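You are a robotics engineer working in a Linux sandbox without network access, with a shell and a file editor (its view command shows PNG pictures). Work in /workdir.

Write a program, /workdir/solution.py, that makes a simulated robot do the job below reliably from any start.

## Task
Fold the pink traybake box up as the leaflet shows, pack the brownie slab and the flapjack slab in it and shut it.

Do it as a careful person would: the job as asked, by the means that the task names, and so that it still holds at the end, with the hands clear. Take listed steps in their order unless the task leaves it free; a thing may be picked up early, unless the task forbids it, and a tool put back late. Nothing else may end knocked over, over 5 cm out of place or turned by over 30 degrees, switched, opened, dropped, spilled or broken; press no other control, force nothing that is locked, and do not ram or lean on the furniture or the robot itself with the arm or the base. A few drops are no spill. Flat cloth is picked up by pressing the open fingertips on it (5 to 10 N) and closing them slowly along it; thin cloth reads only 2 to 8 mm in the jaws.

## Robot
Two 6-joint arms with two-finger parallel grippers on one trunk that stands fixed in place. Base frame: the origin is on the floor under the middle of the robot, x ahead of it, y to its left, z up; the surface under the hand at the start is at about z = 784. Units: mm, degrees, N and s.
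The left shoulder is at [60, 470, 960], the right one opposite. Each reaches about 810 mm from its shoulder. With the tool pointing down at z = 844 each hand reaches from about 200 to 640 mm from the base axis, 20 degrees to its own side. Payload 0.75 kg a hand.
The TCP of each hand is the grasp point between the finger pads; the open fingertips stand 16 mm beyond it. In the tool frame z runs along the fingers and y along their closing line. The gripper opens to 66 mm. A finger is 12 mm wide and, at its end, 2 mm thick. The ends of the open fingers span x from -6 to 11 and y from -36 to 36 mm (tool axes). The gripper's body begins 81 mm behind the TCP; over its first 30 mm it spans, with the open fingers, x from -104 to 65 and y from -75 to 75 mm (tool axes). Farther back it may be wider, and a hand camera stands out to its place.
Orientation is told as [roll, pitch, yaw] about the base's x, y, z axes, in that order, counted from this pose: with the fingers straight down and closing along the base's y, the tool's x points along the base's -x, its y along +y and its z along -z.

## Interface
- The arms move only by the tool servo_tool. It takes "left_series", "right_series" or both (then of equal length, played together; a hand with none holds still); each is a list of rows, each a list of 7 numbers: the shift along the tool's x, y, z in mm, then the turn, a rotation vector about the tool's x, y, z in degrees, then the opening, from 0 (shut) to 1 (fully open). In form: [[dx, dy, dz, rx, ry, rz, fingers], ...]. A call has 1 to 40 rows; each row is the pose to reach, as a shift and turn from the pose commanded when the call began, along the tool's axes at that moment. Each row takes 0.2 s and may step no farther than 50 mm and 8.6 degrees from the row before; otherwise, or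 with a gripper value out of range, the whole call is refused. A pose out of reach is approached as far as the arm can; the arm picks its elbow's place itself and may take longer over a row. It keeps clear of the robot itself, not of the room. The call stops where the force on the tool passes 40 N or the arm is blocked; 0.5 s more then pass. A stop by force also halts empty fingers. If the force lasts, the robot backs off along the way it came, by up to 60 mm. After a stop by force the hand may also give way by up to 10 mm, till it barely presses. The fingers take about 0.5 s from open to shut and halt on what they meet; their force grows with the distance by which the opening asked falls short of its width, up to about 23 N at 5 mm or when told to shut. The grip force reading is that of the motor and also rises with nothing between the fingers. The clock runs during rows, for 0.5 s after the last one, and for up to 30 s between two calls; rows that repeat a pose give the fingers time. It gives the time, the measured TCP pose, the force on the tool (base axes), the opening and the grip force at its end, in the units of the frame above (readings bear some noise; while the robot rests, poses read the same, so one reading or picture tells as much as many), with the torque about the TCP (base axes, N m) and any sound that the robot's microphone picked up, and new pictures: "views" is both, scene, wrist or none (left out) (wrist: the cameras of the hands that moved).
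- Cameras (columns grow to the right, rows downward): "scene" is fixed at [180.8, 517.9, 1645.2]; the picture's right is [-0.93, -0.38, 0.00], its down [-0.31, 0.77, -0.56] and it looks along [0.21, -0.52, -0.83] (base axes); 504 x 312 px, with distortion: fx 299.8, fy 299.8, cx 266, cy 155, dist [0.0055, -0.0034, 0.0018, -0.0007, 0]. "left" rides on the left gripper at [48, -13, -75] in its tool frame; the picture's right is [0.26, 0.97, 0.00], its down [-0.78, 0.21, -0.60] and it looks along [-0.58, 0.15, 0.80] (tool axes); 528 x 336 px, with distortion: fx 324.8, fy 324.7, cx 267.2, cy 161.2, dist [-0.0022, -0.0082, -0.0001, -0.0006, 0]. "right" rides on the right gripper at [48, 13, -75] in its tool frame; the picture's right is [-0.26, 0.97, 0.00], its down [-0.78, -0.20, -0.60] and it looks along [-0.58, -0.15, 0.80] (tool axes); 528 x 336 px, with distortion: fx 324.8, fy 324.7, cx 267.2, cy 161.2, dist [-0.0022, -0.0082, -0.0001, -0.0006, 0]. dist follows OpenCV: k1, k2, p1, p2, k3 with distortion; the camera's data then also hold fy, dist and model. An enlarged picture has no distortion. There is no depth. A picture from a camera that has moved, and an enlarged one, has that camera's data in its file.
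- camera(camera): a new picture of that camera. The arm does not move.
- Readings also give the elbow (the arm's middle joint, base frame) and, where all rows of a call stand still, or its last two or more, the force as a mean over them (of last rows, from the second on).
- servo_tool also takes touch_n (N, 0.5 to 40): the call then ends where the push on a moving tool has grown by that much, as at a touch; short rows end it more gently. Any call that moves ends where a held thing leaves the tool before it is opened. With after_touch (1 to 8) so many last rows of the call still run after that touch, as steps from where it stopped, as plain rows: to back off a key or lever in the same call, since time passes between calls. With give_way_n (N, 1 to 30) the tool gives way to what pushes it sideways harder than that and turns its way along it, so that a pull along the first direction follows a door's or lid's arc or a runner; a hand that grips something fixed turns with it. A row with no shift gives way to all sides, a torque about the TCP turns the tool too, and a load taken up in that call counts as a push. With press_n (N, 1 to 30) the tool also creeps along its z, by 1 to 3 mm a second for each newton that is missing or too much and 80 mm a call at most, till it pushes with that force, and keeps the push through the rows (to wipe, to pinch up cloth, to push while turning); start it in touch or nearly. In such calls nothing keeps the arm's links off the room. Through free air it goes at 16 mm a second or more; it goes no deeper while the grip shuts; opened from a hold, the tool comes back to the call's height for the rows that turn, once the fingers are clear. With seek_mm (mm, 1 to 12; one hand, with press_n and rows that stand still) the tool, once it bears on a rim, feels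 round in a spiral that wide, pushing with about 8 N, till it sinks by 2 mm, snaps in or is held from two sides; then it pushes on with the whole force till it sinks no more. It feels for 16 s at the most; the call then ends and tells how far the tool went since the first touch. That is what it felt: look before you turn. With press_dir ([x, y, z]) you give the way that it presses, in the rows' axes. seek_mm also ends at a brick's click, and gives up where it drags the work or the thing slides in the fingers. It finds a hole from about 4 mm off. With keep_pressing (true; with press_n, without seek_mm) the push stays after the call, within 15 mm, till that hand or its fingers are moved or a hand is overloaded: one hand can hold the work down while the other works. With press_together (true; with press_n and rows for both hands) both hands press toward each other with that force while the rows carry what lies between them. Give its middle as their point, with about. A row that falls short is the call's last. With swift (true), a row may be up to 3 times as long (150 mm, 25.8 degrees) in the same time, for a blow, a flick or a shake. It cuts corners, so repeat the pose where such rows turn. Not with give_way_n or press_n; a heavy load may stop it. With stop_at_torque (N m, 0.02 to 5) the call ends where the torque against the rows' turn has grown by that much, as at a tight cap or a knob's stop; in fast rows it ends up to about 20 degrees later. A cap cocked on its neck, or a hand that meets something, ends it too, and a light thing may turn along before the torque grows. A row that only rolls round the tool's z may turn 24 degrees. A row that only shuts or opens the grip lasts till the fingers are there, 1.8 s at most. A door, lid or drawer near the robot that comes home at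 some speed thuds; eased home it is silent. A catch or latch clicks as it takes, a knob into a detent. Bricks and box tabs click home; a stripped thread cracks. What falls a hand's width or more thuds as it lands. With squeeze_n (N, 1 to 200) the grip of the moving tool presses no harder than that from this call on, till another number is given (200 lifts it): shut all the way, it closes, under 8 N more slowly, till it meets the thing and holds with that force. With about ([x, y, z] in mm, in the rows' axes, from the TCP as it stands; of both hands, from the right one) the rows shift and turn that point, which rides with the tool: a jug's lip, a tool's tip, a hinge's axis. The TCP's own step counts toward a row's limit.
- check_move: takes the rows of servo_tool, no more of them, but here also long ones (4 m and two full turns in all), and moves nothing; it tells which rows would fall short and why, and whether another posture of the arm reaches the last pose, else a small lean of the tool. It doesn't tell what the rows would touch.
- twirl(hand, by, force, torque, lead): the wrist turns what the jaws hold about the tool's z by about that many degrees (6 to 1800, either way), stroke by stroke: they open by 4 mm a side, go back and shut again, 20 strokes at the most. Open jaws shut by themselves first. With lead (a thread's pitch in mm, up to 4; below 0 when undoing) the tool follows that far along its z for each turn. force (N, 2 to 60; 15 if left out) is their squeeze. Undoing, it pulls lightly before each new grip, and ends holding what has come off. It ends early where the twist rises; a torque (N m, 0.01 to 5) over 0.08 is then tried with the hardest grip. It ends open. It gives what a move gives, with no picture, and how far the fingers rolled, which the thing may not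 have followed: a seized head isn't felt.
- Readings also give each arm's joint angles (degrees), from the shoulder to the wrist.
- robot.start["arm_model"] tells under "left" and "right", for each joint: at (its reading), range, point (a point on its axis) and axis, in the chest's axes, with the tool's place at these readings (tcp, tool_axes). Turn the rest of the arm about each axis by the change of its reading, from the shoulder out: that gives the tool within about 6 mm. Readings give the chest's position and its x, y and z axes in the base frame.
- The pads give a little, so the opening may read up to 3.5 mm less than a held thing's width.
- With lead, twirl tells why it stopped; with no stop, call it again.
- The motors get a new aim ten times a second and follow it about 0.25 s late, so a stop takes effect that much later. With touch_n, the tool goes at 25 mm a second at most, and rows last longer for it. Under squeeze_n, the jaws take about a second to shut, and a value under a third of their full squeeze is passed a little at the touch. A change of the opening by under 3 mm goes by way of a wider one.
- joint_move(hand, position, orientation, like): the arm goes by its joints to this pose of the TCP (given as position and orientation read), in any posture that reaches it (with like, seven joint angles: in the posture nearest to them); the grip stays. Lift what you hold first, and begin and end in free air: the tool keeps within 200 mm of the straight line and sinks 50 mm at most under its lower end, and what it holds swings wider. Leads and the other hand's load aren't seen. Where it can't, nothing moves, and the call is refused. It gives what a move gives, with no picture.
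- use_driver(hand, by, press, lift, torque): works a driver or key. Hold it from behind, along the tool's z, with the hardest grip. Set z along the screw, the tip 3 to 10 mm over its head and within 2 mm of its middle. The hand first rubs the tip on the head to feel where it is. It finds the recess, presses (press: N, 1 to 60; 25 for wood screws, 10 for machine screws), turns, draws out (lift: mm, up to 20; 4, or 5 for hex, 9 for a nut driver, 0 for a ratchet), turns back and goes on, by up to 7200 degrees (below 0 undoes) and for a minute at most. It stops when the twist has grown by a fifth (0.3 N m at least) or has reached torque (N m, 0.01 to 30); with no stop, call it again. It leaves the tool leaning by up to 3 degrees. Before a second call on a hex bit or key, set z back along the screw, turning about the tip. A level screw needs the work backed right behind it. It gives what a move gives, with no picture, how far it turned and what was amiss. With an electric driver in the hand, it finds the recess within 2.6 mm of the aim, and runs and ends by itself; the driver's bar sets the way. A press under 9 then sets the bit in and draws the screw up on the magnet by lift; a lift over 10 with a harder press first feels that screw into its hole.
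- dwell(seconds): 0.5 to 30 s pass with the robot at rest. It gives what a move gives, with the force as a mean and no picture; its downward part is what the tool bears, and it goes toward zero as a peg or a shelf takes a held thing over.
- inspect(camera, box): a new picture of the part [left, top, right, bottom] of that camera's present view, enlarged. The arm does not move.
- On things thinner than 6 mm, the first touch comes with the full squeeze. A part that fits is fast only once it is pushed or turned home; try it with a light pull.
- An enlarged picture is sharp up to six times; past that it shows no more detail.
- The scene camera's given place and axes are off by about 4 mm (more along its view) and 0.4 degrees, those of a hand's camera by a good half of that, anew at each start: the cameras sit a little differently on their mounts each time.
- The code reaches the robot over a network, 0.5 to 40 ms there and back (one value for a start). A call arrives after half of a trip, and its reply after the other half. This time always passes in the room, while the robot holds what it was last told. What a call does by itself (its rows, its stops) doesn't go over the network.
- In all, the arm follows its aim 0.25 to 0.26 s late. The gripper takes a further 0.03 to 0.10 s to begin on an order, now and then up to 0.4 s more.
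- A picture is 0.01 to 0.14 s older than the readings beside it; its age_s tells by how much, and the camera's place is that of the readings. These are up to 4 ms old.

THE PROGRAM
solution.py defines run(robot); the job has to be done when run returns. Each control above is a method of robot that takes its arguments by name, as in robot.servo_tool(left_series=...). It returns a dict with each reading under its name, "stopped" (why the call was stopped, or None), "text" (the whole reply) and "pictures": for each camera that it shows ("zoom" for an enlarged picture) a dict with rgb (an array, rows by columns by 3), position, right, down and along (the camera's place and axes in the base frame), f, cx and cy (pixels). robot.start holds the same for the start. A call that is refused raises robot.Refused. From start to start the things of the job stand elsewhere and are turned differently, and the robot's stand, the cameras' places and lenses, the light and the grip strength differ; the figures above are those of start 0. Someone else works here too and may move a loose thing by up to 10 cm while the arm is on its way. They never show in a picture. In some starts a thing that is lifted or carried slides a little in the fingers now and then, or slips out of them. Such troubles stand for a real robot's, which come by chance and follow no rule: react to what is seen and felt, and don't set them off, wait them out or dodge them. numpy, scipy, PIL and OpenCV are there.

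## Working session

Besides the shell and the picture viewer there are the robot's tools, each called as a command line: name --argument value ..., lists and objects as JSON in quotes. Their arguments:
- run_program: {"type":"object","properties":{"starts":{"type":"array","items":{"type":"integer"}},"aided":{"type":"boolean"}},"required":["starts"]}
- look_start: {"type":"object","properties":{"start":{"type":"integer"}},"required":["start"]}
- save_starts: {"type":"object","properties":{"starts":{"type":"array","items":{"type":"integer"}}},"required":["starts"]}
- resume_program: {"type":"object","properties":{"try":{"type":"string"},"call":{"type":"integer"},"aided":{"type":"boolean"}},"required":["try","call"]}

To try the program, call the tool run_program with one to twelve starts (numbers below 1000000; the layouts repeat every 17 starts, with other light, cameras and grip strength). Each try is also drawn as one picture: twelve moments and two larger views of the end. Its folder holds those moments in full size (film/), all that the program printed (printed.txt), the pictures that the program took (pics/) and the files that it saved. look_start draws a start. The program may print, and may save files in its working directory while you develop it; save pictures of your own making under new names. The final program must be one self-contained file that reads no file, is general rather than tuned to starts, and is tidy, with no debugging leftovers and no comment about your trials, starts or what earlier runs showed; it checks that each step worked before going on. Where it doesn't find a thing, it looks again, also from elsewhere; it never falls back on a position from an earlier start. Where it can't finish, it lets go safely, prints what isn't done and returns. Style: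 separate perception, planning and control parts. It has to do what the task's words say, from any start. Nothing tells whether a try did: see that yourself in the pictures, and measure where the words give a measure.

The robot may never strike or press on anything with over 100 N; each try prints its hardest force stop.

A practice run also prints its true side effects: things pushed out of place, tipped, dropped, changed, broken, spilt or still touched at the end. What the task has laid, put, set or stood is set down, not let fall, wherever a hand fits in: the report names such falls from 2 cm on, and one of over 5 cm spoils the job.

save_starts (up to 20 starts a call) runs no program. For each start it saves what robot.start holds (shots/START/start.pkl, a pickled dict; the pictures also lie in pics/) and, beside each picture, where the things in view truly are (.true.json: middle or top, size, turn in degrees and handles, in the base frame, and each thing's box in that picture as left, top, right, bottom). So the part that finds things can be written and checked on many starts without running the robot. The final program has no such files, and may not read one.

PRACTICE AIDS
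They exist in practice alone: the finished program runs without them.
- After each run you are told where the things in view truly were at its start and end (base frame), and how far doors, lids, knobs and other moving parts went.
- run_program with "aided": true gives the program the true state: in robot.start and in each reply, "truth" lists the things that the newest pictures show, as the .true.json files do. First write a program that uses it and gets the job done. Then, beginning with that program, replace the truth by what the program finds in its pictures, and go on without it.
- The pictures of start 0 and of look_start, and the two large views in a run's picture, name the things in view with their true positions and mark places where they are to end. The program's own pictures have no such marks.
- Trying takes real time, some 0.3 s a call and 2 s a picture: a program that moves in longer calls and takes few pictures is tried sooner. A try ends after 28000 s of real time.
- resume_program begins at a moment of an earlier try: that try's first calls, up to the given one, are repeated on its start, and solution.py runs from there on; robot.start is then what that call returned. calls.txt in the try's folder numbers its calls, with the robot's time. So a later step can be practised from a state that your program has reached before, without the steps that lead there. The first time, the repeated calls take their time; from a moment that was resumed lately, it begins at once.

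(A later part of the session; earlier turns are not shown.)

```bash
cd /workdir && cat src/c_planning.py src/d_control.py
```

```text
# =============================================================================
# Planning
# =============================================================================

class Pose(namedtuple("Pose", "p R gap force", defaults=(OPEN, np.zeros(3)))):
    """Where the fingertips' midpoint is, the tool's axes, the opening, and the force that the hand is to exert."""

    def placed(self, frame):
        return Pose(frame.out(self.p), frame.R @ self.R, self.gap, frame.R @ self.force)

    def shifted(self, x=0.0, y=0.0, z=0.0):
        return self._replace(p=self.p + (x, y, z))

    def at_height(self, z):
        return self.shifted(z=z - self.p[2])

    def opened(self, gap):
        return self._replace(gap=gap)

    def pressing(self, newtons):
        return self._replace(force=-newtons * EZ)

    def toward(self, other, t):
        return Pose(self.p + t * (other.p - self.p), self.R @ turn(t * turn_of(self.R.T @ other.R)),
                    self.gap + t * (other.gap - self.gap), self.force + t * (other.force - self.force))


def facing(camera, lean_x=0.0, lean_y=0.0):
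    """Tool axes with the hand's camera at this bearing and the wrist leaning toward +x and +y by these angles."""
    return turn([-lean_y, lean_x, 0]) @ about_z(camera - 180) @ DOWN


def parked(hand):
    return Pose(vec(340, -430 * MIRROR[hand], TABLE_Z + 220), facing(180))


def finger_at(point, R, side, gap=OPEN):
    """The pose with the tip of one finger at a point."""
    return Pose(point - side * gap / 2 * R[:, 1], R, gap)


def resting_on(point, R, gap=0.0):
    """The pose with the fingertips over a point and their lowest corner at its height."""
    corners = np.vstack(hand_corners(gap)[:2]) @ R.T
    return Pose(vec(*point) - corners[:, 2].min() * EZ, R, gap)


def against(name, angles, spot, R, gap, sides):
    """The pose in which the given fingers bear on the outside of a panel, their tips at or behind a spot of it."""
    frame = panel_frames(angles)[name]
    normal = frame.R[:, 2]
    pose = finger_at(frame.out([*spot, 0]), R, np.mean(sides), gap)
    ends = np.vstack([(FINGER.points[:4] + gap / 2 * EY) * (1, side, 1) for side in sides])
    pose = pose.shifted(*(-normal * frame.into(ends @ R.T + pose.p)[:, 2].max()))
    rim = frame.out(lifted(rim_points(PANELS[name].outline, 2.0), 0))
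    back = np.arange(0, 40, 0.25)
    local = (rim - pose.p + back[:, None, None] * normal) @ R
    clear = np.min([finger_distance(local, gap, side) for side in sides], (0, 2)) >= 0
    return pose.shifted(*(-normal * back[np.argmax(clear)]))


def spot_on(name, along, out):
    """The point of a flat panel at a place along its crease and a distance out from it."""
    panel = PANELS[name]
    return (panel.hinge + panel.outward * out + np.abs(np.cross(panel.outward, EZ)) * along)[:2]


class Pinch:
    """Lifts a flat panel: one fingertip stands just inside the crease, the other grips the free edge, the hand rolls."""

    START_ROLL = -2.5  # sets the outer fingertip a card's thickness lower than the inner one
    EDGE_ROOM = 3.5

    def __init__(self, name, along, width, camera):
        self.outward = PANELS[name].outward
        self.upright = facing(camera)
        self.inner_side = -np.sign(self.upright[:, 1] @ self.outward)
        self.foot = vec(*spot_on(name, along, width + self.EDGE_ROOM - OPEN), CARD)

    def pose(self, roll=START_ROLL, gap=OPEN):
        R = turn(np.cross(self.outward, EZ) * roll) @ self.upright
        return finger_at(self.foot + self.outward * (OPEN - gap) / 2, R, self.inner_side, gap)


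def scoop(name, stages, along, width, leans):
    """Paths that slip one finger under a raised free edge, and carry the panel through stages of crease angles."""
    outward = PANELS[name].outward
    side = np.sign(leans[0][:, 1] @ outward)
    edge = panel_frames(stages[0])[name].out([*spot_on(name, along, width), 0])
    low = vec(edge[0], edge[1], max(2.5, edge[2] - 14))
    entry = [finger_at(low + outward * reach, leans[0], side) for reach in (11, -4)]
    spot = spot_on(name, along, width - 11)
    return entry, [against(name, angles, spot, R, OPEN, [side]) for angles, R in zip(stages[1:], leans[1:])]


def blend(*stages, step=10.0):
    """Sets of crease angles that lead through the given ones in small steps."""
    out = [stages[0]]
    for goal in stages[1:]:
        start = out[-1]
        count = int(np.ceil(max(abs(goal[name] - start[name]) for name in goal) / step))
        out += [{**start, **{name: start[name] + (goal[name] - start[name]) * i / count for name in goal}}
                for i in range(1, count + 1)]
    return out


def side_fold(side, angles):
    name = f"{side} side"
    sx = PANELS[name].outward[0]
    stages = blend(angles, {name: 135})
    return scoop(name, stages, 54, 59.2, [facing(90, 20 * sx, 8 + 4 * sx)] * len(stages))


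def ear_fold(name, angles, to):
    panel = PANELS[name]
    sx, sy = np.sign(panel.outline[0])
    R = facing(180, -4, 16 if sy < 0 else 8)
    stages = blend({**angles, name: angles[name] - 16}, {name: to}, step=12)
    return [against(name, stage, spot_on(name, 122 * sx, 36), R, 0.0, [1, -1]) for stage in stages]


def front_raise(angles):
    stages = blend(angles, {"front wall": 30, "wall top": 10, "inner wall": angles["inner wall"] + 6},
                   {"front wall": 91, "wall top": 33, "inner wall": 29}, step=8)
    return scoop("inner wall", stages, -12, 55.6, [facing(180, x, y) for x, y in np.linspace((-3, -26), (-14, -54), len(stages))])


def front_roll():
    """One finger holds the front wall upright from outside while the other turns the inner wall down inside it."""
    path = []
    for fold, lean in ((50, 48), (70, 45), (90, 38), (110, 30), (130, 22), (150, 13), (165, 6), (178, 2)):
        inner = panel_frames({"front wall": 90, "wall top": fold / 2, "inner wall": fold / 2})["inner wall"]
        tip = inner.out([*spot_on("inner wall", -12, 38), 0])
        R = facing(180, -6, -lean)
        gap = (tip[1] + 77.9) / cos(lean)
        path.append(finger_at(tip, R, np.sign(R[1, 1]), min(gap, OPEN)))
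    return path


# =============================================================================
# Control
# =============================================================================

class Trouble(Exception):
    """A step didn't work."""


def tool_frame(reading, hand):
    roll, pitch, yaw = reading[f"{hand}_orientation"]
    return Frame(vec(*reading[f"{hand}_position"]), about_z(yaw) @ about_y(pitch) @ turn(roll * EX) @ DOWN)


def roll_pitch_yaw(R):
    M = R @ DOWN
    return bearing(vec(M[2, 2], np.hypot(M[0, 0], M[1, 0]), M[0, 0]), vec(M[2, 1], -M[2, 0], M[1, 0])).tolist()


class Arm:
    """Turns wanted poses into commands that allow for the soft joints' sag, friction and give."""

    FRICTION = vec(0.11, 0.83, 0.42, 0.19, 0.2, 0.24)  # degrees by which a moving joint trails
    GIVE = vec(0.75, 0.216, 0.252, 0.73, 1.0, 5.0)  # degrees per N m
    SAG = np.array([[0, 0, 0, 0], [1, 0.45, 0.15, 0], [0, 0.5, 0.05, 0], [0, 0, 0.48, -0.07], [0, 0, 0.35, -0.04],
                    [0, 0, 0, -0.15]])

    def __init__(self, hand, reading):
        self.hand, self.model = hand, ArmModel(hand)
        self.read(reading)
        self.restart(tool_frame(reading, hand), self.width)

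    def read(self, reading):
        joints = np.delete(reading[f"{self.hand}_joint angles"], 2)
        from_tool = joints_for(self.hand, tool_frame(reading, self.hand))
        self.joints = (joints + from_tool) / 2 if np.abs(joints - from_tool).max() < 0.5 else joints
        self.width = reading[f"{self.hand}_grip_width"]

    def restart(self, commanded, gap):
        """Carries on from where the arm is."""
        self.commanded, self.aim, self.trim, self.way = commanded, self.joints, np.zeros(6), np.zeros(6)
        self.pose = Pose(*self.tips, min(gap, OPEN))

    @property
    def tips(self):
        return self.model.tips(self.joints)

    def command(self, pose, moving=True):
        """The tool frame to ask for next, so that the hand gets to a pose."""
        aim = self.model.readings_for(pose)
        links = chain(self.hand, aim)
        torque = np.cross(links.axes, (pose.p - links.points) / 1000) @ pose.force
        sag = np.sum(gravity_levers(links) * self.SAG, 1)
        aim = aim + self.GIVE * torque
        self.way = np.clip(self.way + (aim - self.aim) / 0.05, -1, 1) * moving
        self.aim, self.pose = aim, pose
        return chain(self.hand, aim - sag + self.FRICTION * self.way + self.trim).tool


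class Rig:
    """Moves both arms along paths of true poses in the base frame."""

    MAX_ROWS, MAX_SHIFT, MAX_TURN = 40, 48.0, 8.3

    def __init__(self, robot):
        self.robot, self.reply = robot, robot.start
        self.arms = {hand: Arm(hand, robot.start) for hand in HANDS}

    def take(self, reply):
        self.reply = reply
        for arm in self.arms.values():
            arm.read(reply)

    def move(self, left=None, right=None, step=30.0, spin=6.5, **options):
        """Runs the hands through their poses together, by `step` mm and `spin` degrees a row at most."""
        paths = {hand: [self.arms[hand].pose] + path for hand, path in zip(HANDS, (left, right)) if path}
        poses = {hand: [] for hand in paths}
        for i in range(1, max(map(len, paths.values()))):
            legs = {hand: (path[min(i, len(path)) - 1], path[min(i, len(path) - 1)]) for hand, path in paths.items()}
            count = int(np.ceil(max(max(np.linalg.norm(b.p - a.p) / step, np.linalg.norm(turn_of(a.R.T @ b.R)) / spin,
                                        np.linalg.norm(b.force - a.force) / 7, abs(b.gap - a.gap) / 34, 1)
                                    for a, b in legs.values())))
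            for hand, (a, b) in legs.items():
                poses[hand] += [a.toward(b, k / count) for k in range(1, count + 1)]
        for hand, path in poses.items():
            if not all(reachable(self.arms[hand].model, pose) for pose in path):
                raise Trouble(f"the {hand} hand can't reach that far")
        commands = {}
        for hand, path in poses.items():
            arm = self.arms[hand]
            commands[hand] = [Pose(*arm.command(pose), pose.gap) for pose in path + path[-1:]]
            commands[hand].append(Pose(*arm.command(path[-1], moving=False), path[-1].gap))
        self._send(self._within_limits(commands), options)

    def _within_limits(self, commands):
        """Splits the steps that are longer than a row may be."""
        out = {hand: [Pose(*self.arms[hand].commanded, path[0].gap)] for hand, path in commands.items()}
        for row in zip(*commands.values()):
            legs = [(path[-1], goal) for path, goal in zip(out.values(), row)]
            count = int(np.ceil(max(max(np.linalg.norm(b.p - a.p) / self.MAX_SHIFT,
                                        np.linalg.norm(turn_of(a.R.T @ b.R)) / self.MAX_TURN, 1) for a, b in legs)))
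            for path, (a, b) in zip(out.values(), legs):
                path += [a.toward(b, k / count) for k in range(1, count + 1)]
        return {hand: path[1:] for hand, path in out.items()}

    def _send(self, commands, options):
        while any(commands.values()):
            series = {}
            for hand, path in commands.items():
                start = self.arms[hand].commanded
                series[hand] = np.array([[*start.into(pose.p), *turn_of(start.R.T @ pose.R),
                                          np.clip(pose.gap / OPEN, 0, 1)] for pose in path[:self.MAX_ROWS]])
            small_turn = np.all([np.linalg.norm(rows[:, 3:6], axis=1) < 45 for rows in series.values()], 0)
            count = len(small_turn) if small_turn.all() else int(np.argmin(small_turn))
            self.take(self.robot.servo_tool(
                **{f"{hand}_series": rows[:count].tolist() for hand, rows in series.items()}, **options))
            if self.reply["stopped"] or "out of reach" in self.reply["text"]:
                for hand in commands:
                    self.arms[hand].restart(tool_frame(self.reply, hand), commands[hand][0].gap)
                raise Trouble(self.reply["stopped"] or "a pose was out of reach")
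            for hand, path in commands.items():
                self.arms[hand].commanded = Frame(*path[count - 1][:2])
                del path[:count]

    def swing(self, **goals):
        """Takes hands through free air to far poses, turning each joint evenly."""
        ends = {hand: (self.arms[hand].model.readings_for(self.arms[hand].pose),
                       self.arms[hand].model.readings_for(goal)) for hand, goal in goals.items()}
        count = int(max(np.abs((b - a) / (4, 4, 6, 7, 7, 7)).max() for a, b in ends.values())) + 1
        paths = {}
        for hand, (a, b) in ends.items():
            start, goal = self.arms[hand].pose, goals[hand]
            paths[hand] = [Pose(start.p + t * (goal.p - start.p), self.arms[hand].model.tips(a + t * (b - a)).R, goal.gap)
                           for t in np.arange(1, count + 1) / count]
        self.move(**paths, step=42, spin=8)

    def jump(self, hand, pose):
        """A joint move through free air, after which the commanded pose is known exactly."""
        arm = self.arms[hand]
        tool = arm.command(pose, moving=False)
        self.take(self.robot.joint_move(hand=hand, position=tool.p.tolist(), orientation=roll_pitch_yaw(tool.R),
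                                        like=np.insert(joints_for(hand, tool), 2, 0).tolist()))
        arm.restart(tool, arm.width)

    def settle(self, *hands):
        """Takes out what the hands, in free air, still miss their poses by."""
        for hand in hands:
            arm = self.arms[hand]
            miss = arm.aim - arm.joints
            arm.trim, arm.aim = arm.trim + miss, arm.joints
        self.move(**{hand: [self.arms[hand].pose] for hand in hands})

    def wait(self, seconds):
        self.take(self.robot.dwell(seconds=seconds))
```

```bash
cd /workdir && cat src/e_job.py dev/harness.py dev/x1.py mk.py
```

```text
class Job:
    CLEAR = 110.0  # fingertip height at which a hand passes over the walls
    HOLD = 18.0  # force with which a hand holds the box down

    def __init__(self, robot):
        self.rig = Rig(robot)
        self.box = None
        self.angles = {name: 0.0 for name in PANELS if name != "base"}

    # ---- moves in the box's frame ----

    def pose(self, hand):
        return self.rig.arms[hand].pose.placed(self.box.inverse())

    def move(self, hand, *path, **options):
        self.rig.move(**{hand: [pose.placed(self.box) for pose in path]}, **options)

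    def rise(self, hand, height=CLEAR):
        pose = self.pose(hand).pressing(0)
        if pose.p[2] < height - 1:
            self.move(hand, pose, pose.shifted(z=8), pose.at_height(height))

    def hover(self, hand, pose, height=CLEAR):
        self.rise(hand, height)
        self.rig.swing(**{hand: pose.at_height(height).placed(self.box)})

    def hold(self, hand, x, y, R, force=HOLD):
        pose = resting_on((x, y, CARD), R)
        self.hover(hand, pose)
        self.move(hand, pose.shifted(z=14), pose.shifted(z=5), pose, pose.pressing(force))

    def park(self, *hands):
        self.rig.swing(**{hand: parked(hand) for hand in hands})

    # ---- steps ----

    def survey(self):
        for hand in HANDS:
            self.rig.jump(hand, parked(hand))
        self.look()

    def square_up(self):
        goal = Frame.on_table(395, 185, 0)
        self.hold("left", 0, 170, facing(180, -10, 15), 8)
        self.hold("right", 0, -115, facing(200, -15, -30), 8)
        self.slide(goal, HANDS)
        for hand in HANDS:
            self.rise(hand)
        self.park("right")
        self.look()

    def slide(self, goal, hands):
        frames = [Frame.on_table(*(self.box.p + t * (goal.p - self.box.p))[:2], self.box.yaw + t * wrap(goal.yaw - self.box.yaw))
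                  for t in np.linspace(0, 1, 6)[1:]]
        self.rig.move(**{hand: [self.pose(hand).placed(frame) for frame in frames] for hand in hands}, step=12, spin=3)
        self.box = goal

    def pinch(self, name, along, width, camera, roll):
        self.moving = [name]
        plan = Pinch(name, along, width, camera)
        down = plan.pose()
        self.hover("left", down, 70)
        self.move("left", down.shifted(z=18), down.shifted(z=10))
        self.rig.settle("left")
        self.move("left", down.shifted(z=3), down, down.pressing(20), step=5)
        self.move("left", *[down.pressing(20).opened(0)] * 2, squeeze_n=12)
        gap = self.rig.arms["left"].width
        self.move("left", *[plan.pose(a, gap).pressing(18).opened(0) for a in np.linspace(0, roll, int(roll / 3))])
        self.look()
        self.rig.wait(3)
        loose = plan.pose(roll)
        self.move("left", loose.pressing(8), loose.pressing(8), loose, loose.shifted(z=10), plan.pose().shifted(z=70), squeeze_n=200)
        self.look()

    def start_creases(self):
        self.pinch("near side", 0, 59.2, 90, 31)
        self.pinch("far side", 0, 59.2, 90, 31)
        self.pinch("inner wall", -12, 55.6, 180, 31)

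    def sweep(self, hand, entry, path, seconds):
        self.hover(hand, entry[0])
        self.move(hand, entry[0].shifted(z=22), entry[0].shifted(z=10))
        self.rig.settle(hand)
        self.move(hand, *entry, *path[:2], step=4)
        self.move(hand, *path[2:], step=15)
        self.look()
        self.rig.wait(seconds)

    def fold_sides(self):
        self.hover("left", Pose(vec(-80, 90, 0), facing(90)))
        self.hold("right", 12, -50, facing(-90, -8, -42))
        for side in ("near", "far"):
            self.moving = [f"{side} side"]
            entry, path = side_fold(side, self.angles)
            self.sweep("left", entry, path, 12)
            self.move("left", *path[:3:-1])
            self.look()
            self.rise("left")

    def fold_ear(self, name, to, seconds):
        self.moving = [name]
        path = ear_fold(name, self.angles, to)
        self.hover("left", path[0], 90)
        self.move("left", *path, step=15)
        self.look()
        self.rig.wait(seconds)
        self.move("left", *path[:len(path) // 2 - 1:-1])
        self.look()
        self.rise("left", 90)

    def fold_back_ears(self):
        for side in ("far", "near"):
            self.fold_ear(f"{side} back ear", 145, 8)

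    def fold_front_ears(self):
        self.hold("right", 0, -130, facing(180, -10, -38))
        for side in ("near", "far"):
            self.fold_ear(f"{side} front ear", 132, 8)

    def raise_front(self):
        self.hold("left", 8, 32, facing(225, 3, 20))
        self.rise("right")
        self.look()
        self.moving = ["front wall", "wall top", "inner wall"]
        entry, path = front_raise(self.angles)
        self.sweep("right", entry, path, 8)
        self.move("right", *path[:len(path) // 2:-1], path[len(path) // 2].shifted(y=-20))
        self.look()


# ---------------- dev harness ----------------
import pickle, base64, zlib, sys, traceback
np.set_printoptions(precision=1, suppress=True, linewidth=200)
LOG = []; CKPT = {}
def freeze(x):
    if isinstance(x, Proxy): return ('@robot',)
    if isinstance(x, tuple) and hasattr(x, '_fields'): return ('@nt', type(x).__name__, [freeze(v) for v in x])
    if isinstance(x, dict): return {k: freeze(v) for k, v in x.items() if k not in ('pictures', 'truth')}
    if isinstance(x, list): return [freeze(v) for v in x]
    if type(x).__name__ in globals() and hasattr(x, '__dict__'): return ('@ob', type(x).__name__, freeze(x.__dict__))
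    return x
def thaw(x, robot):
    if isinstance(x, tuple) and x and isinstance(x[0], str):
        if x[0] == '@robot': return robot
        if x[0] == '@nt': return globals()[x[1]](*[thaw(v, robot) for v in x[2]])
        if x[0] == '@ob':
            o = object.__new__(globals()[x[1]]); o.__dict__.update(thaw(x[2], robot)); return o
    if isinstance(x, dict): return {k: thaw(v, robot) for k, v in x.items()}
    if isinstance(x, list): return [thaw(v, robot) for v in x]
    return x
def tname(n): return n.replace('pink traybake box ', '').replace('pink traybake box', 'base').replace('left', 'near').replace('right', 'far').replace('lid ', '')
def short(n): return ''.join(w[0] for w in n.split()).upper() if n not in ('flap', 'front wall') else n[:2].upper()
CENTRE = {'base': (0, 0), 'near front ear': (-111, -102.7), 'far front ear': (111, -102.7), 'near back ear': (-111, 102.6), 'far back ear': (111, 102.6), 'inner wall': (0, -171.8), 'wall top': (0, -139.1), 'front wall': (0, -106.2), 'near side': (-111.1, 0), 'far side': (111.1, 0), 'near wing': (-99.4, 210.7), 'far wing': (99.4, 210.7), 'back wall': (0, 106.2), 'lid': (0, 207.3), 'flap': (0, 303.5)}
def true_state(truth, old):
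    T = {tname(t['name']): t for t in truth}
    ang = {n: T[n]['now'] if n in T and 'now' in T[n] else old.get(n, 0.) for n in PANELS if n != 'base'}
    F = panel_frames(ang); ns = [n for n in CENTRE if n in T]
    if len(ns) < 3: return None, ang, T
    a = np.array([complex(*F[n].out([*CENTRE[n], 1.4])[:2]) for n in ns]); b = np.array([complex(*T[n]['centre'][:2]) for n in ns])
    r = np.sum((b - b.mean()) * np.conj(a - a.mean())); r /= abs(r); c = b.mean() - r * a.mean()
    return Frame.on_table(c.real, c.imag, np.degrees(np.angle(r))), ang, T
def state_text(box, ang, old={}):
    return '(%.1f %.1f %.1f) ' % (*box.p[:2], box.yaw) + ' '.join('%s=%.0f' % (short(n), a) for n, a in ang.items() if abs(a - old.get(n, 0)) > 1)
class Proxy:
    def __init__(s, robot, n): s._r = robot; s.n = n; s.start = robot.start; s.Refused = robot.Refused; s.job = None; s.last = robot.start; s.tag = ''
    def __getattr__(s, name):
        def call(**kw):
            r = getattr(s._r, name)(**kw); s.n += 1; s.last = r
            if not DRY: LOG.append({'n': s.n, 'tag': s.tag, 'call': name, 'kw': kw, 'r': dict(r), 'job': freeze(s.job) if r.get('pictures') else None})
            if r.get('sound') or 'heard' in r.get('text', ''): print('  SOUND', s.n, [l for l in r['text'].split('\n') if 'sound' in l or 'heard' in l])
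            if r.get('stopped') or 'out of reach' in r.get('text', ''): print('  STOP', s.n, [l for l in r['text'].split('\n') if 'reach' in l or 'stopped' in l])
            return r
        return call
def snap(job, half=190, at=(0, 20, 40), tag=None):
    rb = job.rig.robot; c = job.sc; d = job.box.out(at) - c['position']; z = d @ c['along']
    u = [c['cx'] + c['f'] * (d @ c['right']) / z, c['cy'] + c['f'] * (d @ c['down']) / z]; k = c['f'] * half / z
    return rb.inspect(camera='scene', box=[int(x) for x in (max(0, u[0] - k), max(0, u[1] - k * .62), min(504, u[0] + k), min(312, u[1] + k * .62))])
def true_look(job, *a, **k):
    rb = job.rig.robot
    if getattr(job, 'sc', None) is None:
        r = rb.camera(camera='scene'); job.sc = {k: np.array(v) for k, v in r['pictures']['scene'].items() if k in ('position', 'right', 'down', 'along', 'f', 'cx', 'cy')}
    else: r = snap(job, 290, (0, 50, 30))
    box, ang, T = true_state(r['truth'], job.angles)
    print('  %d look %s%s' % (rb.n, state_text(box, ang, job.angles), ' tilt %s' % T['base']['tilt'] if T.get('base', {}).get('tilt') else ''))
    job.box, job.angles = box, ang
_move = Rig.move
def noisy_move(rig, left=None, right=None, **k):
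    _move(rig, left, right, **k); job = rig.robot.job
    if VERBOSE and job and job.box:
        for h, p in zip(HANDS, (left, right)):
            a = rig.arms[h]; e = (a.tips.p - a.pose.p) @ job.box.R
            if p and (VERBOSE > 1 or np.abs(e).max() > 2.5): print('  %d %s %s err %s F%s w%.0f' % (rig.robot.n, h[0], job.box.into(a.tips.p).round().astype(int), e, np.round(np.array(rig.reply[h + '_force']) @ job.box.R).astype(int), a.width))
Rig.move = noisy_move
DRY = False; VERBOSE = 1; BLOB = None; CALS = None
def run(robot):
    so = sys.stdout
    if not DRY: sys.stdout = open('out.txt', 'w')
    try:
        if BLOB:
            n, st = pickle.loads(zlib.decompress(base64.b64decode(BLOB))); rb = Proxy(robot, n); job = thaw(st, rb)
        else:
            rb = Proxy(robot, 0); job = Job(rb)
            if CALS:
                for h, a in job.rig.arms.items(): a.model = ArmModel(h, np.array(CALS[h])); a.restart(a.commanded, a.width)
        rb.job = job
        if DRY: robot.attach(job)
        for step in STEPS:
            name = step if isinstance(step, str) else step.__name__; rb.tag = name
            print('==', name, 'call', rb.n, 't %.0f' % job.rig.reply['clock'])
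            getattr(job, step)() if isinstance(step, str) else step(job)
            CKPT[name] = (rb.n, freeze(job))
        print('== end call', rb.n, 't %.0f' % job.rig.reply['clock'])
    except Exception as e:
        print('EXC', repr(e), [(f.name, f.lineno) for f in traceback.extract_tb(e.__traceback__)][1:])
        if not DRY: true_look(job)
    finally:
        if not DRY: pickle.dump(LOG, open('log.pkl', 'wb')); pickle.dump(CKPT, open('ckpt.pkl', 'wb')); sys.stdout.close(); sys.stdout = so
Job.look=true_look; CALS=CAL28
STEPS=['survey','square_up','start_creases','fold_sides','fold_back_ears','fold_front_ears','raise_front']
"""mk.py EXP.py [RUN STEP] : build a dev solution.py (optionally resuming after STEP of RUN)"""
import sys,glob,pickle,base64,zlib,numpy as np
s=''.join(open(f).read() for f in sorted(glob.glob('/workdir/src/*.py')))+open('/workdir/dev/harness.py').read()
exec(open('/workdir/dev/cal.py').read())
s+='CAL28=%r\n'%{h:np.concatenate([CAL[28][h][k] for k in ('off','mt','mr','bt','br','flex','ln')]).tolist() for h in ('left','right')}
if len(sys.argv)>2:
    r=sys.argv[2].split('_')+['*']; d=glob.glob('/workdir/runs/%03d_start%s'%(int(r[0]),r[1]))[0]; c=pickle.load(open(d+'/ckpt.pkl','rb'))[sys.argv[3]]
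    s+='BLOB=%r\n'%base64.b64encode(zlib.compress(pickle.dumps(c))); print('resume',d.split('/')[-1],'call',c[0])
open('/workdir/solution.py','w').write(s+open(sys.argv[1]).read()); compile(s,'s','exec')
```

```bash
cd /workdir && cat dry.py design.py ed.py o.sh lv.py; cat dev/vis.py; cat /tmp/t2.py; ls runs; ./o.sh
```

```text
"""dry.py [x y yaw]: run the built solution.py on a fake robot, report clearances"""
import sys,pickle,numpy as np
G={'__name__':'sol'}; exec(compile(open('/workdir/solution.py').read(),'solution.py','exec'),G); globals().update({k:v for k,v in G.items() if k[0]!='_'})
G['DRY']=True; G['VERBOSE']=0
def surf(P):
    h=ConvexHull(P); E={tuple(sorted((s[i],s[j]))) for s in h.simplices for i,j in ((0,1),(1,2),(0,2))}
    return np.vstack([np.linspace(P[a],P[b],int(np.linalg.norm(P[a]-P[b])/12)+2) for a,b in E])
FS=surf(FINGER.points); PS=np.vstack([surf(s.points) for s in PALM])
def pts(p): return np.vstack([(FS+p.gap/2*EY)*(1,s,1) for s in (1,-1)]+[PS])@p.R.T+p.p
def fill(o):
    g=np.mgrid[o[:,0].min():o[:,0].max():10,o[:,1].min():o[:,1].max():10].reshape(2,-1).T
    return lifted(np.vstack([rim_points(o,4),[p for p in g if cv2.pointPolygonTest(o.astype('float32'),tuple(map(float,p)),False)>=0] or o]),1.4)
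PP={n:fill(p.outline) for n,p in PANELS.items()}
FR=[]
class Fake:
    Refused=RuntimeError
    def __init__(s): s.start=pickle.load(open('/workdir/shots/11/start.pkl','rb'))
    def attach(s,job): s.job=job
    def dwell(s,**k): return {}
F=Fake(); SEQ={}
_c=Arm.command
def command(a,pose,moving=True):
    SEQ.setdefault(a.hand,[]).append(pose); return _c(a,pose,moving)
Arm.command=command
def send(rig,commands,options):
    job=F.job; n=len(next(iter(SEQ.values()))); W={}
    def note(k,v,lim):
        if v<lim: W[k]=min(W.get(k,1e9),v)
    fr=panel_frames(job.angles); mv=getattr(job,'moving',[])
    for i in range(n):
        P={h:SEQ[h][i] if h in SEQ else rig.arms[h].pose for h in HANDS}
        P={h:p.opened(60) if p.gap==0 and 'pinch' in [f.name for f in traceback.extract_stack()] and h=='left' else p for h,p in P.items()}
        note('hands',hand_distance((pts(P['left'])-P['right'].p)@P['right'].R,P['right'].gap).min(),15)
        for h in SEQ:
            p=P[h]; X=pts(p); q=rig.arms[h].model.readings_for(p)
            note(h[0]+'.elbow',q[2],36); note(h[0]+'.q4',q[4],20); note(h[0]+'.q4max',124-q[4],5); note(h[0]+'.q3',172-abs(q[3]),50); note(h[0]+'.q5',172-abs(q[5]),12)
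            note(h[0]+'.platform',np.maximum(X[:,0]-182,X[:,2]-833).min(),20); note(h[0]+'.palmz',X[-len(PS):,2].min()-784,25)
            note(h[0]+'.leaflet',(590+(X[:,2]-784)*.35-X[:,0]).min(),0)
            if job.box:
                for m in PANELS:
                    Q=fr[m].out(PP[m])
                    if m in mv or Q[:,2].max()<4: continue
                    note(h[0]+':'+short(m),hand_distance((job.box.out(Q)-p.p)@p.R,p.gap).min()-1.4,5)
    st=[f for f in traceback.extract_stack() if f.filename=='solution.py' and f.name not in('run','move','noisy_move')]
    F.t=getattr(F,'t',0)+.2*len(next(iter(commands.values())))+.5; rig.reply={'clock':F.t}
    if W: print('  ','/'.join('%s:%d'%(f.name,f.lineno) for f in st[-2:]),' '.join('%s=%.0f'%kv for kv in W.items()))
    FR.append((P,job.box,dict(job.angles),st[-1].name))
    for h,c in commands.items():
        a=rig.arms[h]; a.commanded=Frame(*c[-1][:2]); a.joints=a.model.readings_for(a.pose); a.width=60 if options.get('squeeze_n',200)<100 else a.pose.gap
    SEQ.clear()
Rig._send=send
def wait(rig,s):
    job=F.job; F.t+=s
    for m in getattr(job,'moving',[]): job.angles[m]=max(job.angles[m],rest_angle(LAST.get(m,31) if s>3 else 31))
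Rig.wait=wait
LAST={}; _a=G['against']
def ag(name,angles,*a): LAST.update(angles); return _a(name,angles,*a)
G['against']=ag
def look(job,*a,**k):
    if job.box is None: job.box=Frame.on_table(455,19,-4)
    elif len(sys.argv)>3 and not hasattr(F,'done'): job.box=Frame.on_table(*map(float,sys.argv[1:4])); F.done=1
Job.look=look; G['snap']=lambda *a,**k:None; G['true_look']=look
G['run'](F)
"""offline design helpers: exec this, then worst(L,R,angles,moving,boxes)"""
import glob,itertools,sys
exec(''.join(open(f).read() for f in sorted(glob.glob('/workdir/src/*.py'))))
np.set_printoptions(precision=1,suppress=True,linewidth=200)
_s=open('/workdir/dry.py').read(); exec(_s[_s.index('def surf'):_s.index('FR=[]')])
MOD={h:ArmModel(h) for h in HANDS}
def short(n): return ''.join(w[0] for w in n.split()).upper() if n not in ('flap', 'front wall') else n[:2].upper()
A0={n:0. for n in PANELS if n!='base'}
BA=[(385,170,0),(410,170,0),(410,215,0),(385,215,0)]
def worst(L,R,angles,moving=(),boxes=BA):
    W={}
    def note(k,v): W[k]=min(W.get(k,1e9),v)
    fr=panel_frames(angles); n=max(len(L),len(R))
    for i in range(n):
        if L and R:
            a,b=L[min(i,len(L)-1)],R[min(i,len(R)-1)]; note('hands',hand_distance((pts(a)-b.p)@b.R,b.gap).min()-5)
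    for h,path in zip(HANDS,(L,R)):
        for p in path:
            X=pts(p); note(h[0]+'.palmz',X[-len(PS):,2].min()-15)
            for m in PANELS:
                Q=fr[m].out(PP[m])
                if m in moving or Q[:,2].max()<4: continue
                note(h[0]+':'+short(m),2*(hand_distance((Q-p.p)@p.R,p.gap).min()-1.4))
            for b in boxes:
                B=Frame.on_table(*b); w=p.placed(B); q=joints_for(h,Frame(w.p-w.R@TIP,w.R)); Y=B.out(X)
                note(h[0]+'.reach',597-np.linalg.norm(w.p-215.7*w.R[:,2]-SHOULDER[h])); note(h[0]+'.q4',1.5*(q[4]-10)); note(h[0]+'.q4max',2*(124-q[4])); note(h[0]+'.q3',140-abs(q[3])); note(h[0]+'.q5',165-abs(q[5]))
                note(h[0]+'.platform',np.maximum(Y[:,0]-182,Y[:,2]-833).min()-5); note(h[0]+'.leaflet',(615+(Y[:,2]-784)*.35-Y[:,0]).min())
    return sorted(W.items(),key=lambda kv:kv[1])
def best(f,*grids,top=5):
    o=[(a,f(*a)) for a in itertools.product(*grids)]
    o.sort(key=lambda x:sum(np.exp(-v/5) for k,v in x[1]))
    for a,w in o[:top]: print(' ',a,' '.join('%s=%.0f'%kv for kv in w[:5]))
def ed(f,*pairs):
    import glob
    p=glob.glob('/workdir/src/%s_*.py'%f)[0] if len(f)==1 else '/workdir/'+f
    s=open(p).read()
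    for a,b in zip(pairs[::2],pairs[1::2]):
        if isinstance(a,tuple):
            i=s.index(a[0]); j=s.index(a[1],i+1) if a[1] else len(s); s=s[:i]+b+s[j:]
        else:
            assert a in s,('missing',a); s=s.replace(a,b)
    open(p,'w').write(s)
cat $(ls -d /workdir/runs/* | tail -1)/out.txt | python3 -c "
import sys,re
s=sys.stdin.read()
s=re.sub(r'\n +\d+ truth',' |',s); s=re.sub(r' +',' ',s); s=re.sub(r'\.0\b','',s).replace('[ ','[').replace(', ',' ')
print(s)"
"""lv.py RUN [from to] [-cN] [-sS] [-k cam] : montage of logged pictures -> pics/m.png"""
import sys,glob,pickle,cv2,numpy as np
def load(run):
    d=sorted(glob.glob('/workdir/runs/*'))[-1] if run=='last' else glob.glob('/workdir/runs/%03d_start%s'%(int(str(run).split('_')[0]),(str(run).split('_')+['*'])[1]))[0]
    f=glob.glob(d+'/**/log.pkl',recursive=True)[0]
    return pickle.load(open(f,'rb'))
def tile(ims,cols,out='/workdir/pics/m.png'):
    H=max(i.shape[0] for i in ims);W=max(i.shape[1] for i in ims)
    cols=min(cols,len(ims)); rows=(len(ims)+cols-1)//cols
    o=np.zeros((H*rows,W*cols,3),np.uint8)
    for k,i in enumerate(ims): o[k//cols*H:k//cols*H+i.shape[0],k%cols*W:k%cols*W+i.shape[1]]=i
    cv2.imwrite(out,o[:,:,::-1])
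if __name__=='__main__':
    o={x[1]:x[2:] for x in sys.argv[1:] if x.startswith('-')}; a=[x for x in sys.argv[1:] if not x.startswith('-')]
    L=load(a[0]); lo,hi=(int(a[1]),int(a[2])) if len(a)>2 else (0,1e9)
    ims=[]
    for e in L:
        for c,p in (e['r'].get('pictures') or {}).items():
            if lo<=e['n']<=hi and ('k' not in o or c in o['k'].split(',')) and ('t' not in o or any(t in e['tag'] for t in o['t'].split(','))):
                im=p['rgb']
                if 'r' in o and p['position'][2]<1300: im=im[::-1,::-1]
                im=(255*(im/255.)**float(o.get('g',0.8))).astype('uint8')
                s=float(o.get('s',1))
                im=cv2.resize(im,None,fx=s,fy=s,interpolation=cv2.INTER_AREA if s<1 else cv2.INTER_CUBIC)
                cv2.putText(im,'%d %s %s'%(e['n'],c,e['tag']),(3,14),0,0.5,(255,255,0),1); ims.append(im)
    print(len(ims)); tile(ims,int(o.get('c',3)),'/workdir/pics/%s.png'%o.get('o','m'))
from scipy.optimize import least_squares
from scipy import ndimage
CARD=2.8
HALF=[(60.5,328.3),(72.2,278.7),(77.7,278.7),(77.7,270.7),(128.3,251),(128.3,197.8),(117.3,174.7),(104.7,157.6),(91.5,146.7),(77.7,141.9),(77.7,135.6),(81.4,135.6),None,
      (84.5,132.3),(129,132.3),(138.8,112.3),(138.8,73.4),(140.7,73.4),(140.7,-73.4),(138.8,-73.4),(138.8,-112.3),(129,-132.3),(84.5,-132.3),None,
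      (83.1,-135.6),(78.7,-135.6),(78.7,-142.5),(75.6,-198.1),(62,-198.1),(60,-201.1),(29,-201.1),(27,-198.1)]
def outline(step=4.):
    ring=HALF+[None if p is None else (-p[0],p[1]) for p in HALF[::-1]]+HALF[:1]
    for s in (1,-1):
        x0,x1=sorted((s*26.5,s*63.3)); ring+=[None,(x0,-66.7),(x0,-71.5),(x1,-71.5),(x1,-66.7),(x0,-66.7)]
    P=[];N=[];T=[]
    for a,b in zip(ring,ring[1:]):
        if a is None or b is None: continue
        a=np.array(a);b=np.array(b);l=np.linalg.norm(b-a)
        if l<8: continue
        t=(b-a)/l
        for s in np.linspace(2.5,l-2.5,max(2,int(l/step))): P.append([*(a+t*s),CARD]);N.append([-t[1],t[0],0]);T.append([*t,0])
    return np.array(P),np.array(N),np.array(T)
class Cam:
    def __init__(s,pic):
        s.rgb=pic['rgb']; s.p=np.array(pic['position'],float)
        u,_,vt=np.linalg.svd(np.column_stack([pic['right'],pic['down'],pic['along']])); s.R=u@vt
        s.f=np.array([pic['f'],pic.get('fy',pic['f'])]); s.c=np.array([pic['cx'],pic['cy']]); s.k=np.array(pic.get('dist',np.zeros(5)))
        s.H,s.W=s.rgb.shape[:2]
    def proj(s,P,p=None,R=None):
        d=(np.asarray(P)-(s.p if p is None else p))@(s.R if R is None else R); z=np.maximum(d[...,2],1.)
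        x=np.clip(d[...,0]/z,-1.6,1.6);y=np.clip(d[...,1]/z,-1.6,1.6);r=x*x+y*y;k=s.k;m=1+r*(k[0]+r*(k[1]+r*k[4]))
        return np.stack([x*m+2*k[2]*x*y+k[3]*(r+2*x*x),y*m+k[2]*(r+2*y*y)+2*k[3]*x*y],-1)*s.f+s.c
    def inside(s,u,m=2): return (u[...,0]>m)&(u[...,0]<s.W-1-m)&(u[...,1]>m)&(u[...,1]<s.H-1-m)
def sample(im,u): return ndimage.map_coordinates(im,[u[...,1],u[...,0]],order=1,mode='nearest')
def features(c):
    im=cv2.GaussianBlur(c.rgb.astype('float32'),(0,0),0.8); S=im.sum(2)+1
    a=(im[...,0]-im[...,1])/S; bl=(im[...,2]-im[...,1])/S
    pk=(a>0.06)&(bl>-0.04)&(S>150)
    lum=np.median(S[pk]) if pk.sum()>200 else 450
    wh=(S>lum)&(a<0.05)
    k=np.median(im[...,0][wh]/im[...,1][wh]) if wh.sum()>200 else 1.03
    red=im[...,0]-k*im[...,1]; red/=np.median(red[pk]) if pk.sum()>200 else 50
    dark=cv2.morphologyEx((S<0.6*lum).astype('uint8'),cv2.MORPH_OPEN,np.ones((7,7)))
    c.pink=red*(bl>-0.07); c.dark=cv2.dilate(dark,np.ones((7,7))).astype('float32')
def match(c,P,N,T,W):
    u=c.proj(P); t=c.proj(P+T)-u; t/=np.linalg.norm(t,axis=1,keepdims=True)+1e-9
    n=np.column_stack([-t[:,1],t[:,0]]); n*=np.sign(np.sum(n*(c.proj(P+N)-u),1))[:,None]
    ds=np.arange(-W-2,W+2.01,0.5); U=u[:,None]+ds[None,:,None]*n[:,None]
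    f=sample(c.pink,U); bad=(sample(c.dark,U)>0)|~c.inside(U,3)
    gr=(f[:,:-6]+f[:,1:-5]-f[:,5:-1]-f[:,6:])/2; d=ds[3:-3]
    i=np.argmax((gr*~bad[:,3:-3]*(1-0.3*(d/W)**2))[:,1:-1],1)+1; r=np.arange(len(u))
    g0,g1,g2=gr[r,i-1],gr[r,i],gr[r,i+1]
    good=(g1>0.35)&(g1>=g0)&(g1>=g2)&~bad[r,i+3]&((P-c.p)@c.R[:,2]>20)
    off=d[i]+0.25*(g0-g2)/np.minimum(g0-2*g1+g2,-1e-6)
    return good,u+off[:,None]*n,n,c.inside(u,3)&(sample(c.dark,u)==0)
def fit_cam(c,P,N,T,pivot,Ws=(30,20,12,6,3,3)):
    p0,R0=c.p.copy(),c.R.copy(); x=np.zeros(6)
    def pose(x): r=Rot.from_rotvec(np.radians(x[3:])).as_matrix(); return pivot+r@(p0-pivot)+x[:3],r@R0
    for W in Ws:
        good,v,n,vis=match(c,P,N,T,W)
        def res(x): return np.r_[np.sum((c.proj(P[good],*pose(x))-v[good])*n[good],1),x[:3]/10,x[3:]/4]
        o=least_squares(res,x,loss='cauchy',f_scale=W/5); x=o.x; c.p,c.R=pose(x)
    r=o.fun[:-6]
    return dict(x=x,n=int((np.abs(r)<1).sum()),vis=int(vis.sum()),rms=np.sqrt(np.mean(np.minimum(r*r,4))),info=o.jac.T@o.jac,P=P[good],v=v[good],nn=n[good])
exec(open('/workdir/dev/off.py').read())
D=pickle.load(open('/tmp/cal.pkl','rb'))
np.set_printoptions(precision=2)
def rv(x): return Rot.from_rotvec(np.radians(x)).as_matrix()
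M={}
for h in ('left','right'):
    ms=[d['mount'] for k in D if k[1]==h for d in D[k]]
    M[h]=(np.mean([m[0] for m in ms],0),Rot.from_matrix([m[1] for m in ms]).mean().as_matrix())
    print(h,M[h][0],np.std([m[0] for m in ms],0),np.round(M[h][1].T,4).tolist(),np.degrees(np.std([Rot.from_matrix(m[1]@M[h][1].T).as_rotvec() for m in ms],0)))
groups=dict(off=6,mt=3,mr=3,bt=3,br=2,flex=4,dirn=6,gs=4,ln=2)
def model(h,d,v):
    q=d['q']+v['off']
    G=gravreg(h,d['q']); tau=G@[1,.5,.15,0]; tau[3:5]=G[3:5,2]
    q[1:5]+=v['flex']*tau[1:5]+v['gs']*np.tanh(tau[1:5]*10)
    q+=v['dirn']*d['sg']
    p,R,e,w=fk(h,q); p=p+v['ln'][0]*unit(e-SHOULDER[h])+v['ln'][1]*unit(w-e)
    B=rv([*v['br'],0]); p=SHOULDER[h]+B@(p-SHOULDER[h])+v['bt']; R=B@R
    return p+R@(v['mt']+rv(v['mr'])@M[h][0]),R@rv(v['mr'])@M[h][1]
def fit(k,use,verbose=False):
    h=k[1]; ds=D[k]
    for i,d in enumerate(ds): d['sg']=np.sign(d['qc']-ds[i-1]['qc'])
    ds=[d for d in ds[1:] if d['n']>0.7*d['vis'] and d['n']>90]
    def unpack(x):
        v={g:np.zeros(n) for g,n in groups.items()};i=0
        for g in use: v[g]=x[i:i+groups[g]]; i+=groups[g]
        return v
    def errs(x):
        v=unpack(x);o=[]
        for d in ds:
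            p,R=model(h,d,v); c=d['c']; t=M[h][1].T@-M[h][0]
            o.append(np.r_[c.p+c.R@t-p-R@t,np.degrees(Rot.from_matrix(c.R@R.T).as_rotvec())])
        return np.array(o)
    o=least_squares(lambda x:np.r_[(errs(x)*[1,1,1,4,4,4]).ravel(),x*.1],np.zeros(sum(groups[g] for g in use)),loss='soft_l1')
    E=errs(o.x)
    print(k,len(ds),'rms',np.sqrt((E**2).mean(0)),{g:unpack(o.x)[g].round(1).tolist() for g in use} if verbose else '')
    return E,ds
if __name__=='__main__':
  for use,vb in ((['off','mt','mr'],0),(['off','mt','mr','flex'],1),(['off','mt','mr','bt','br','flex'],1),(list(groups),1)):
    print(use)
    for k in D: fit(k,use,vb)
002_start13
003_start13
004_start11
005_start10
006_start10
006_start15
006_start28
007_start10
008_start10
009_start10
010_start10
011_start28
012_start28
013_start28
014_start28
015_start28
016_start28
017_start28
018_start28
019_start28
020_start28
021_start28
022_start28bash: ./o.sh: Permission denied
```

View /workdir/start0/pics/000_scene.png

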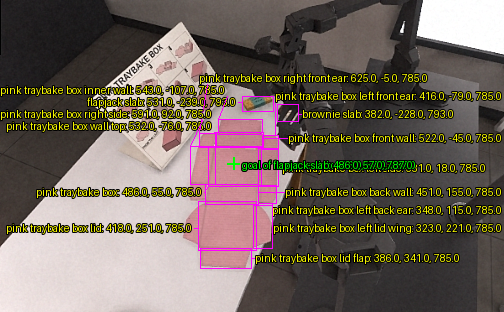

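```bash
cd /workdir && chmod +x o.sh; ./o.sh; ls runs/022_start28 runs/022_start28/film pics | head -120; cat runs/022_start28/printed.txt | head
```

```text
== survey call 0 t 0
 3 look (455 19 -4.5) 
== square_up call 3 t 4
 8 r [-43 30 5] err [21.1 -16. -0.8] F[3 -5 7] w0
 12 look (407.1 172.3 1) 
== start_creases call 12 t 28
 20 l [-104 1 14] err [2.6 0.5 -4.9] F[2 -1 7] w41
 21 look (404.9 172.3 0.6) NS=10
 23 l [-110 -1 74] err [1.3 -1.4 3. ] F[0 -1 0] w66
 24 look (415.9 169.5 1.1) NS=9
 25 l [113 1 76] err [2.2 1.2 6.2] F[-6 4 0] w66
 26 l [113 1 16] err [2. 1.2 4.3] F[-3 3 -1] w66
 31 look (414.5 169.9 2.1) FS=33
 34 look (413 170.1 2.2) FS=14
 37 l [-12 -172 75] err [0.2 -3.2 5.1] F[-5 9 -1] w66
 39 l [-12 -166 5] err [0. 2.1 -6.3] F[7 -11 -1] w66
 43 look (413.1 171.7 1.5) WT=11 IW=25
 45 l [-12 -169 66] err [-0.2 0. -5.4] F[7 -9 0] w66
 46 look (412.4 178.1 1.3) WT=-1 IW=8
== fold_sides call 46 t 122
EXC Trouble("the left hand can't reach that far") [('fold_sides' 680) ('hover' 614) ('rise' 611) ('move' 606) ('noisy_move' 778) ('move' 521)]
 47 look (412.4 178.1 1.3) 

pics:
all0.png
all1.png
grip.png
leaf.png
m.png
m1.png

runs/022_start28:
calls.txt
ckpt.pkl
film
film.png
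log.pkl
out.txt
pics
printed.txt
solution.py

runs/022_start28/film:
00_0s.png
01_9s.png
02_15s.png
03_28s.png
04_33s.png
05_51s.png
06_58s.png
07_81s.png
08_87s.png
09_98s.png
10_112s.png
11_122s.png
```

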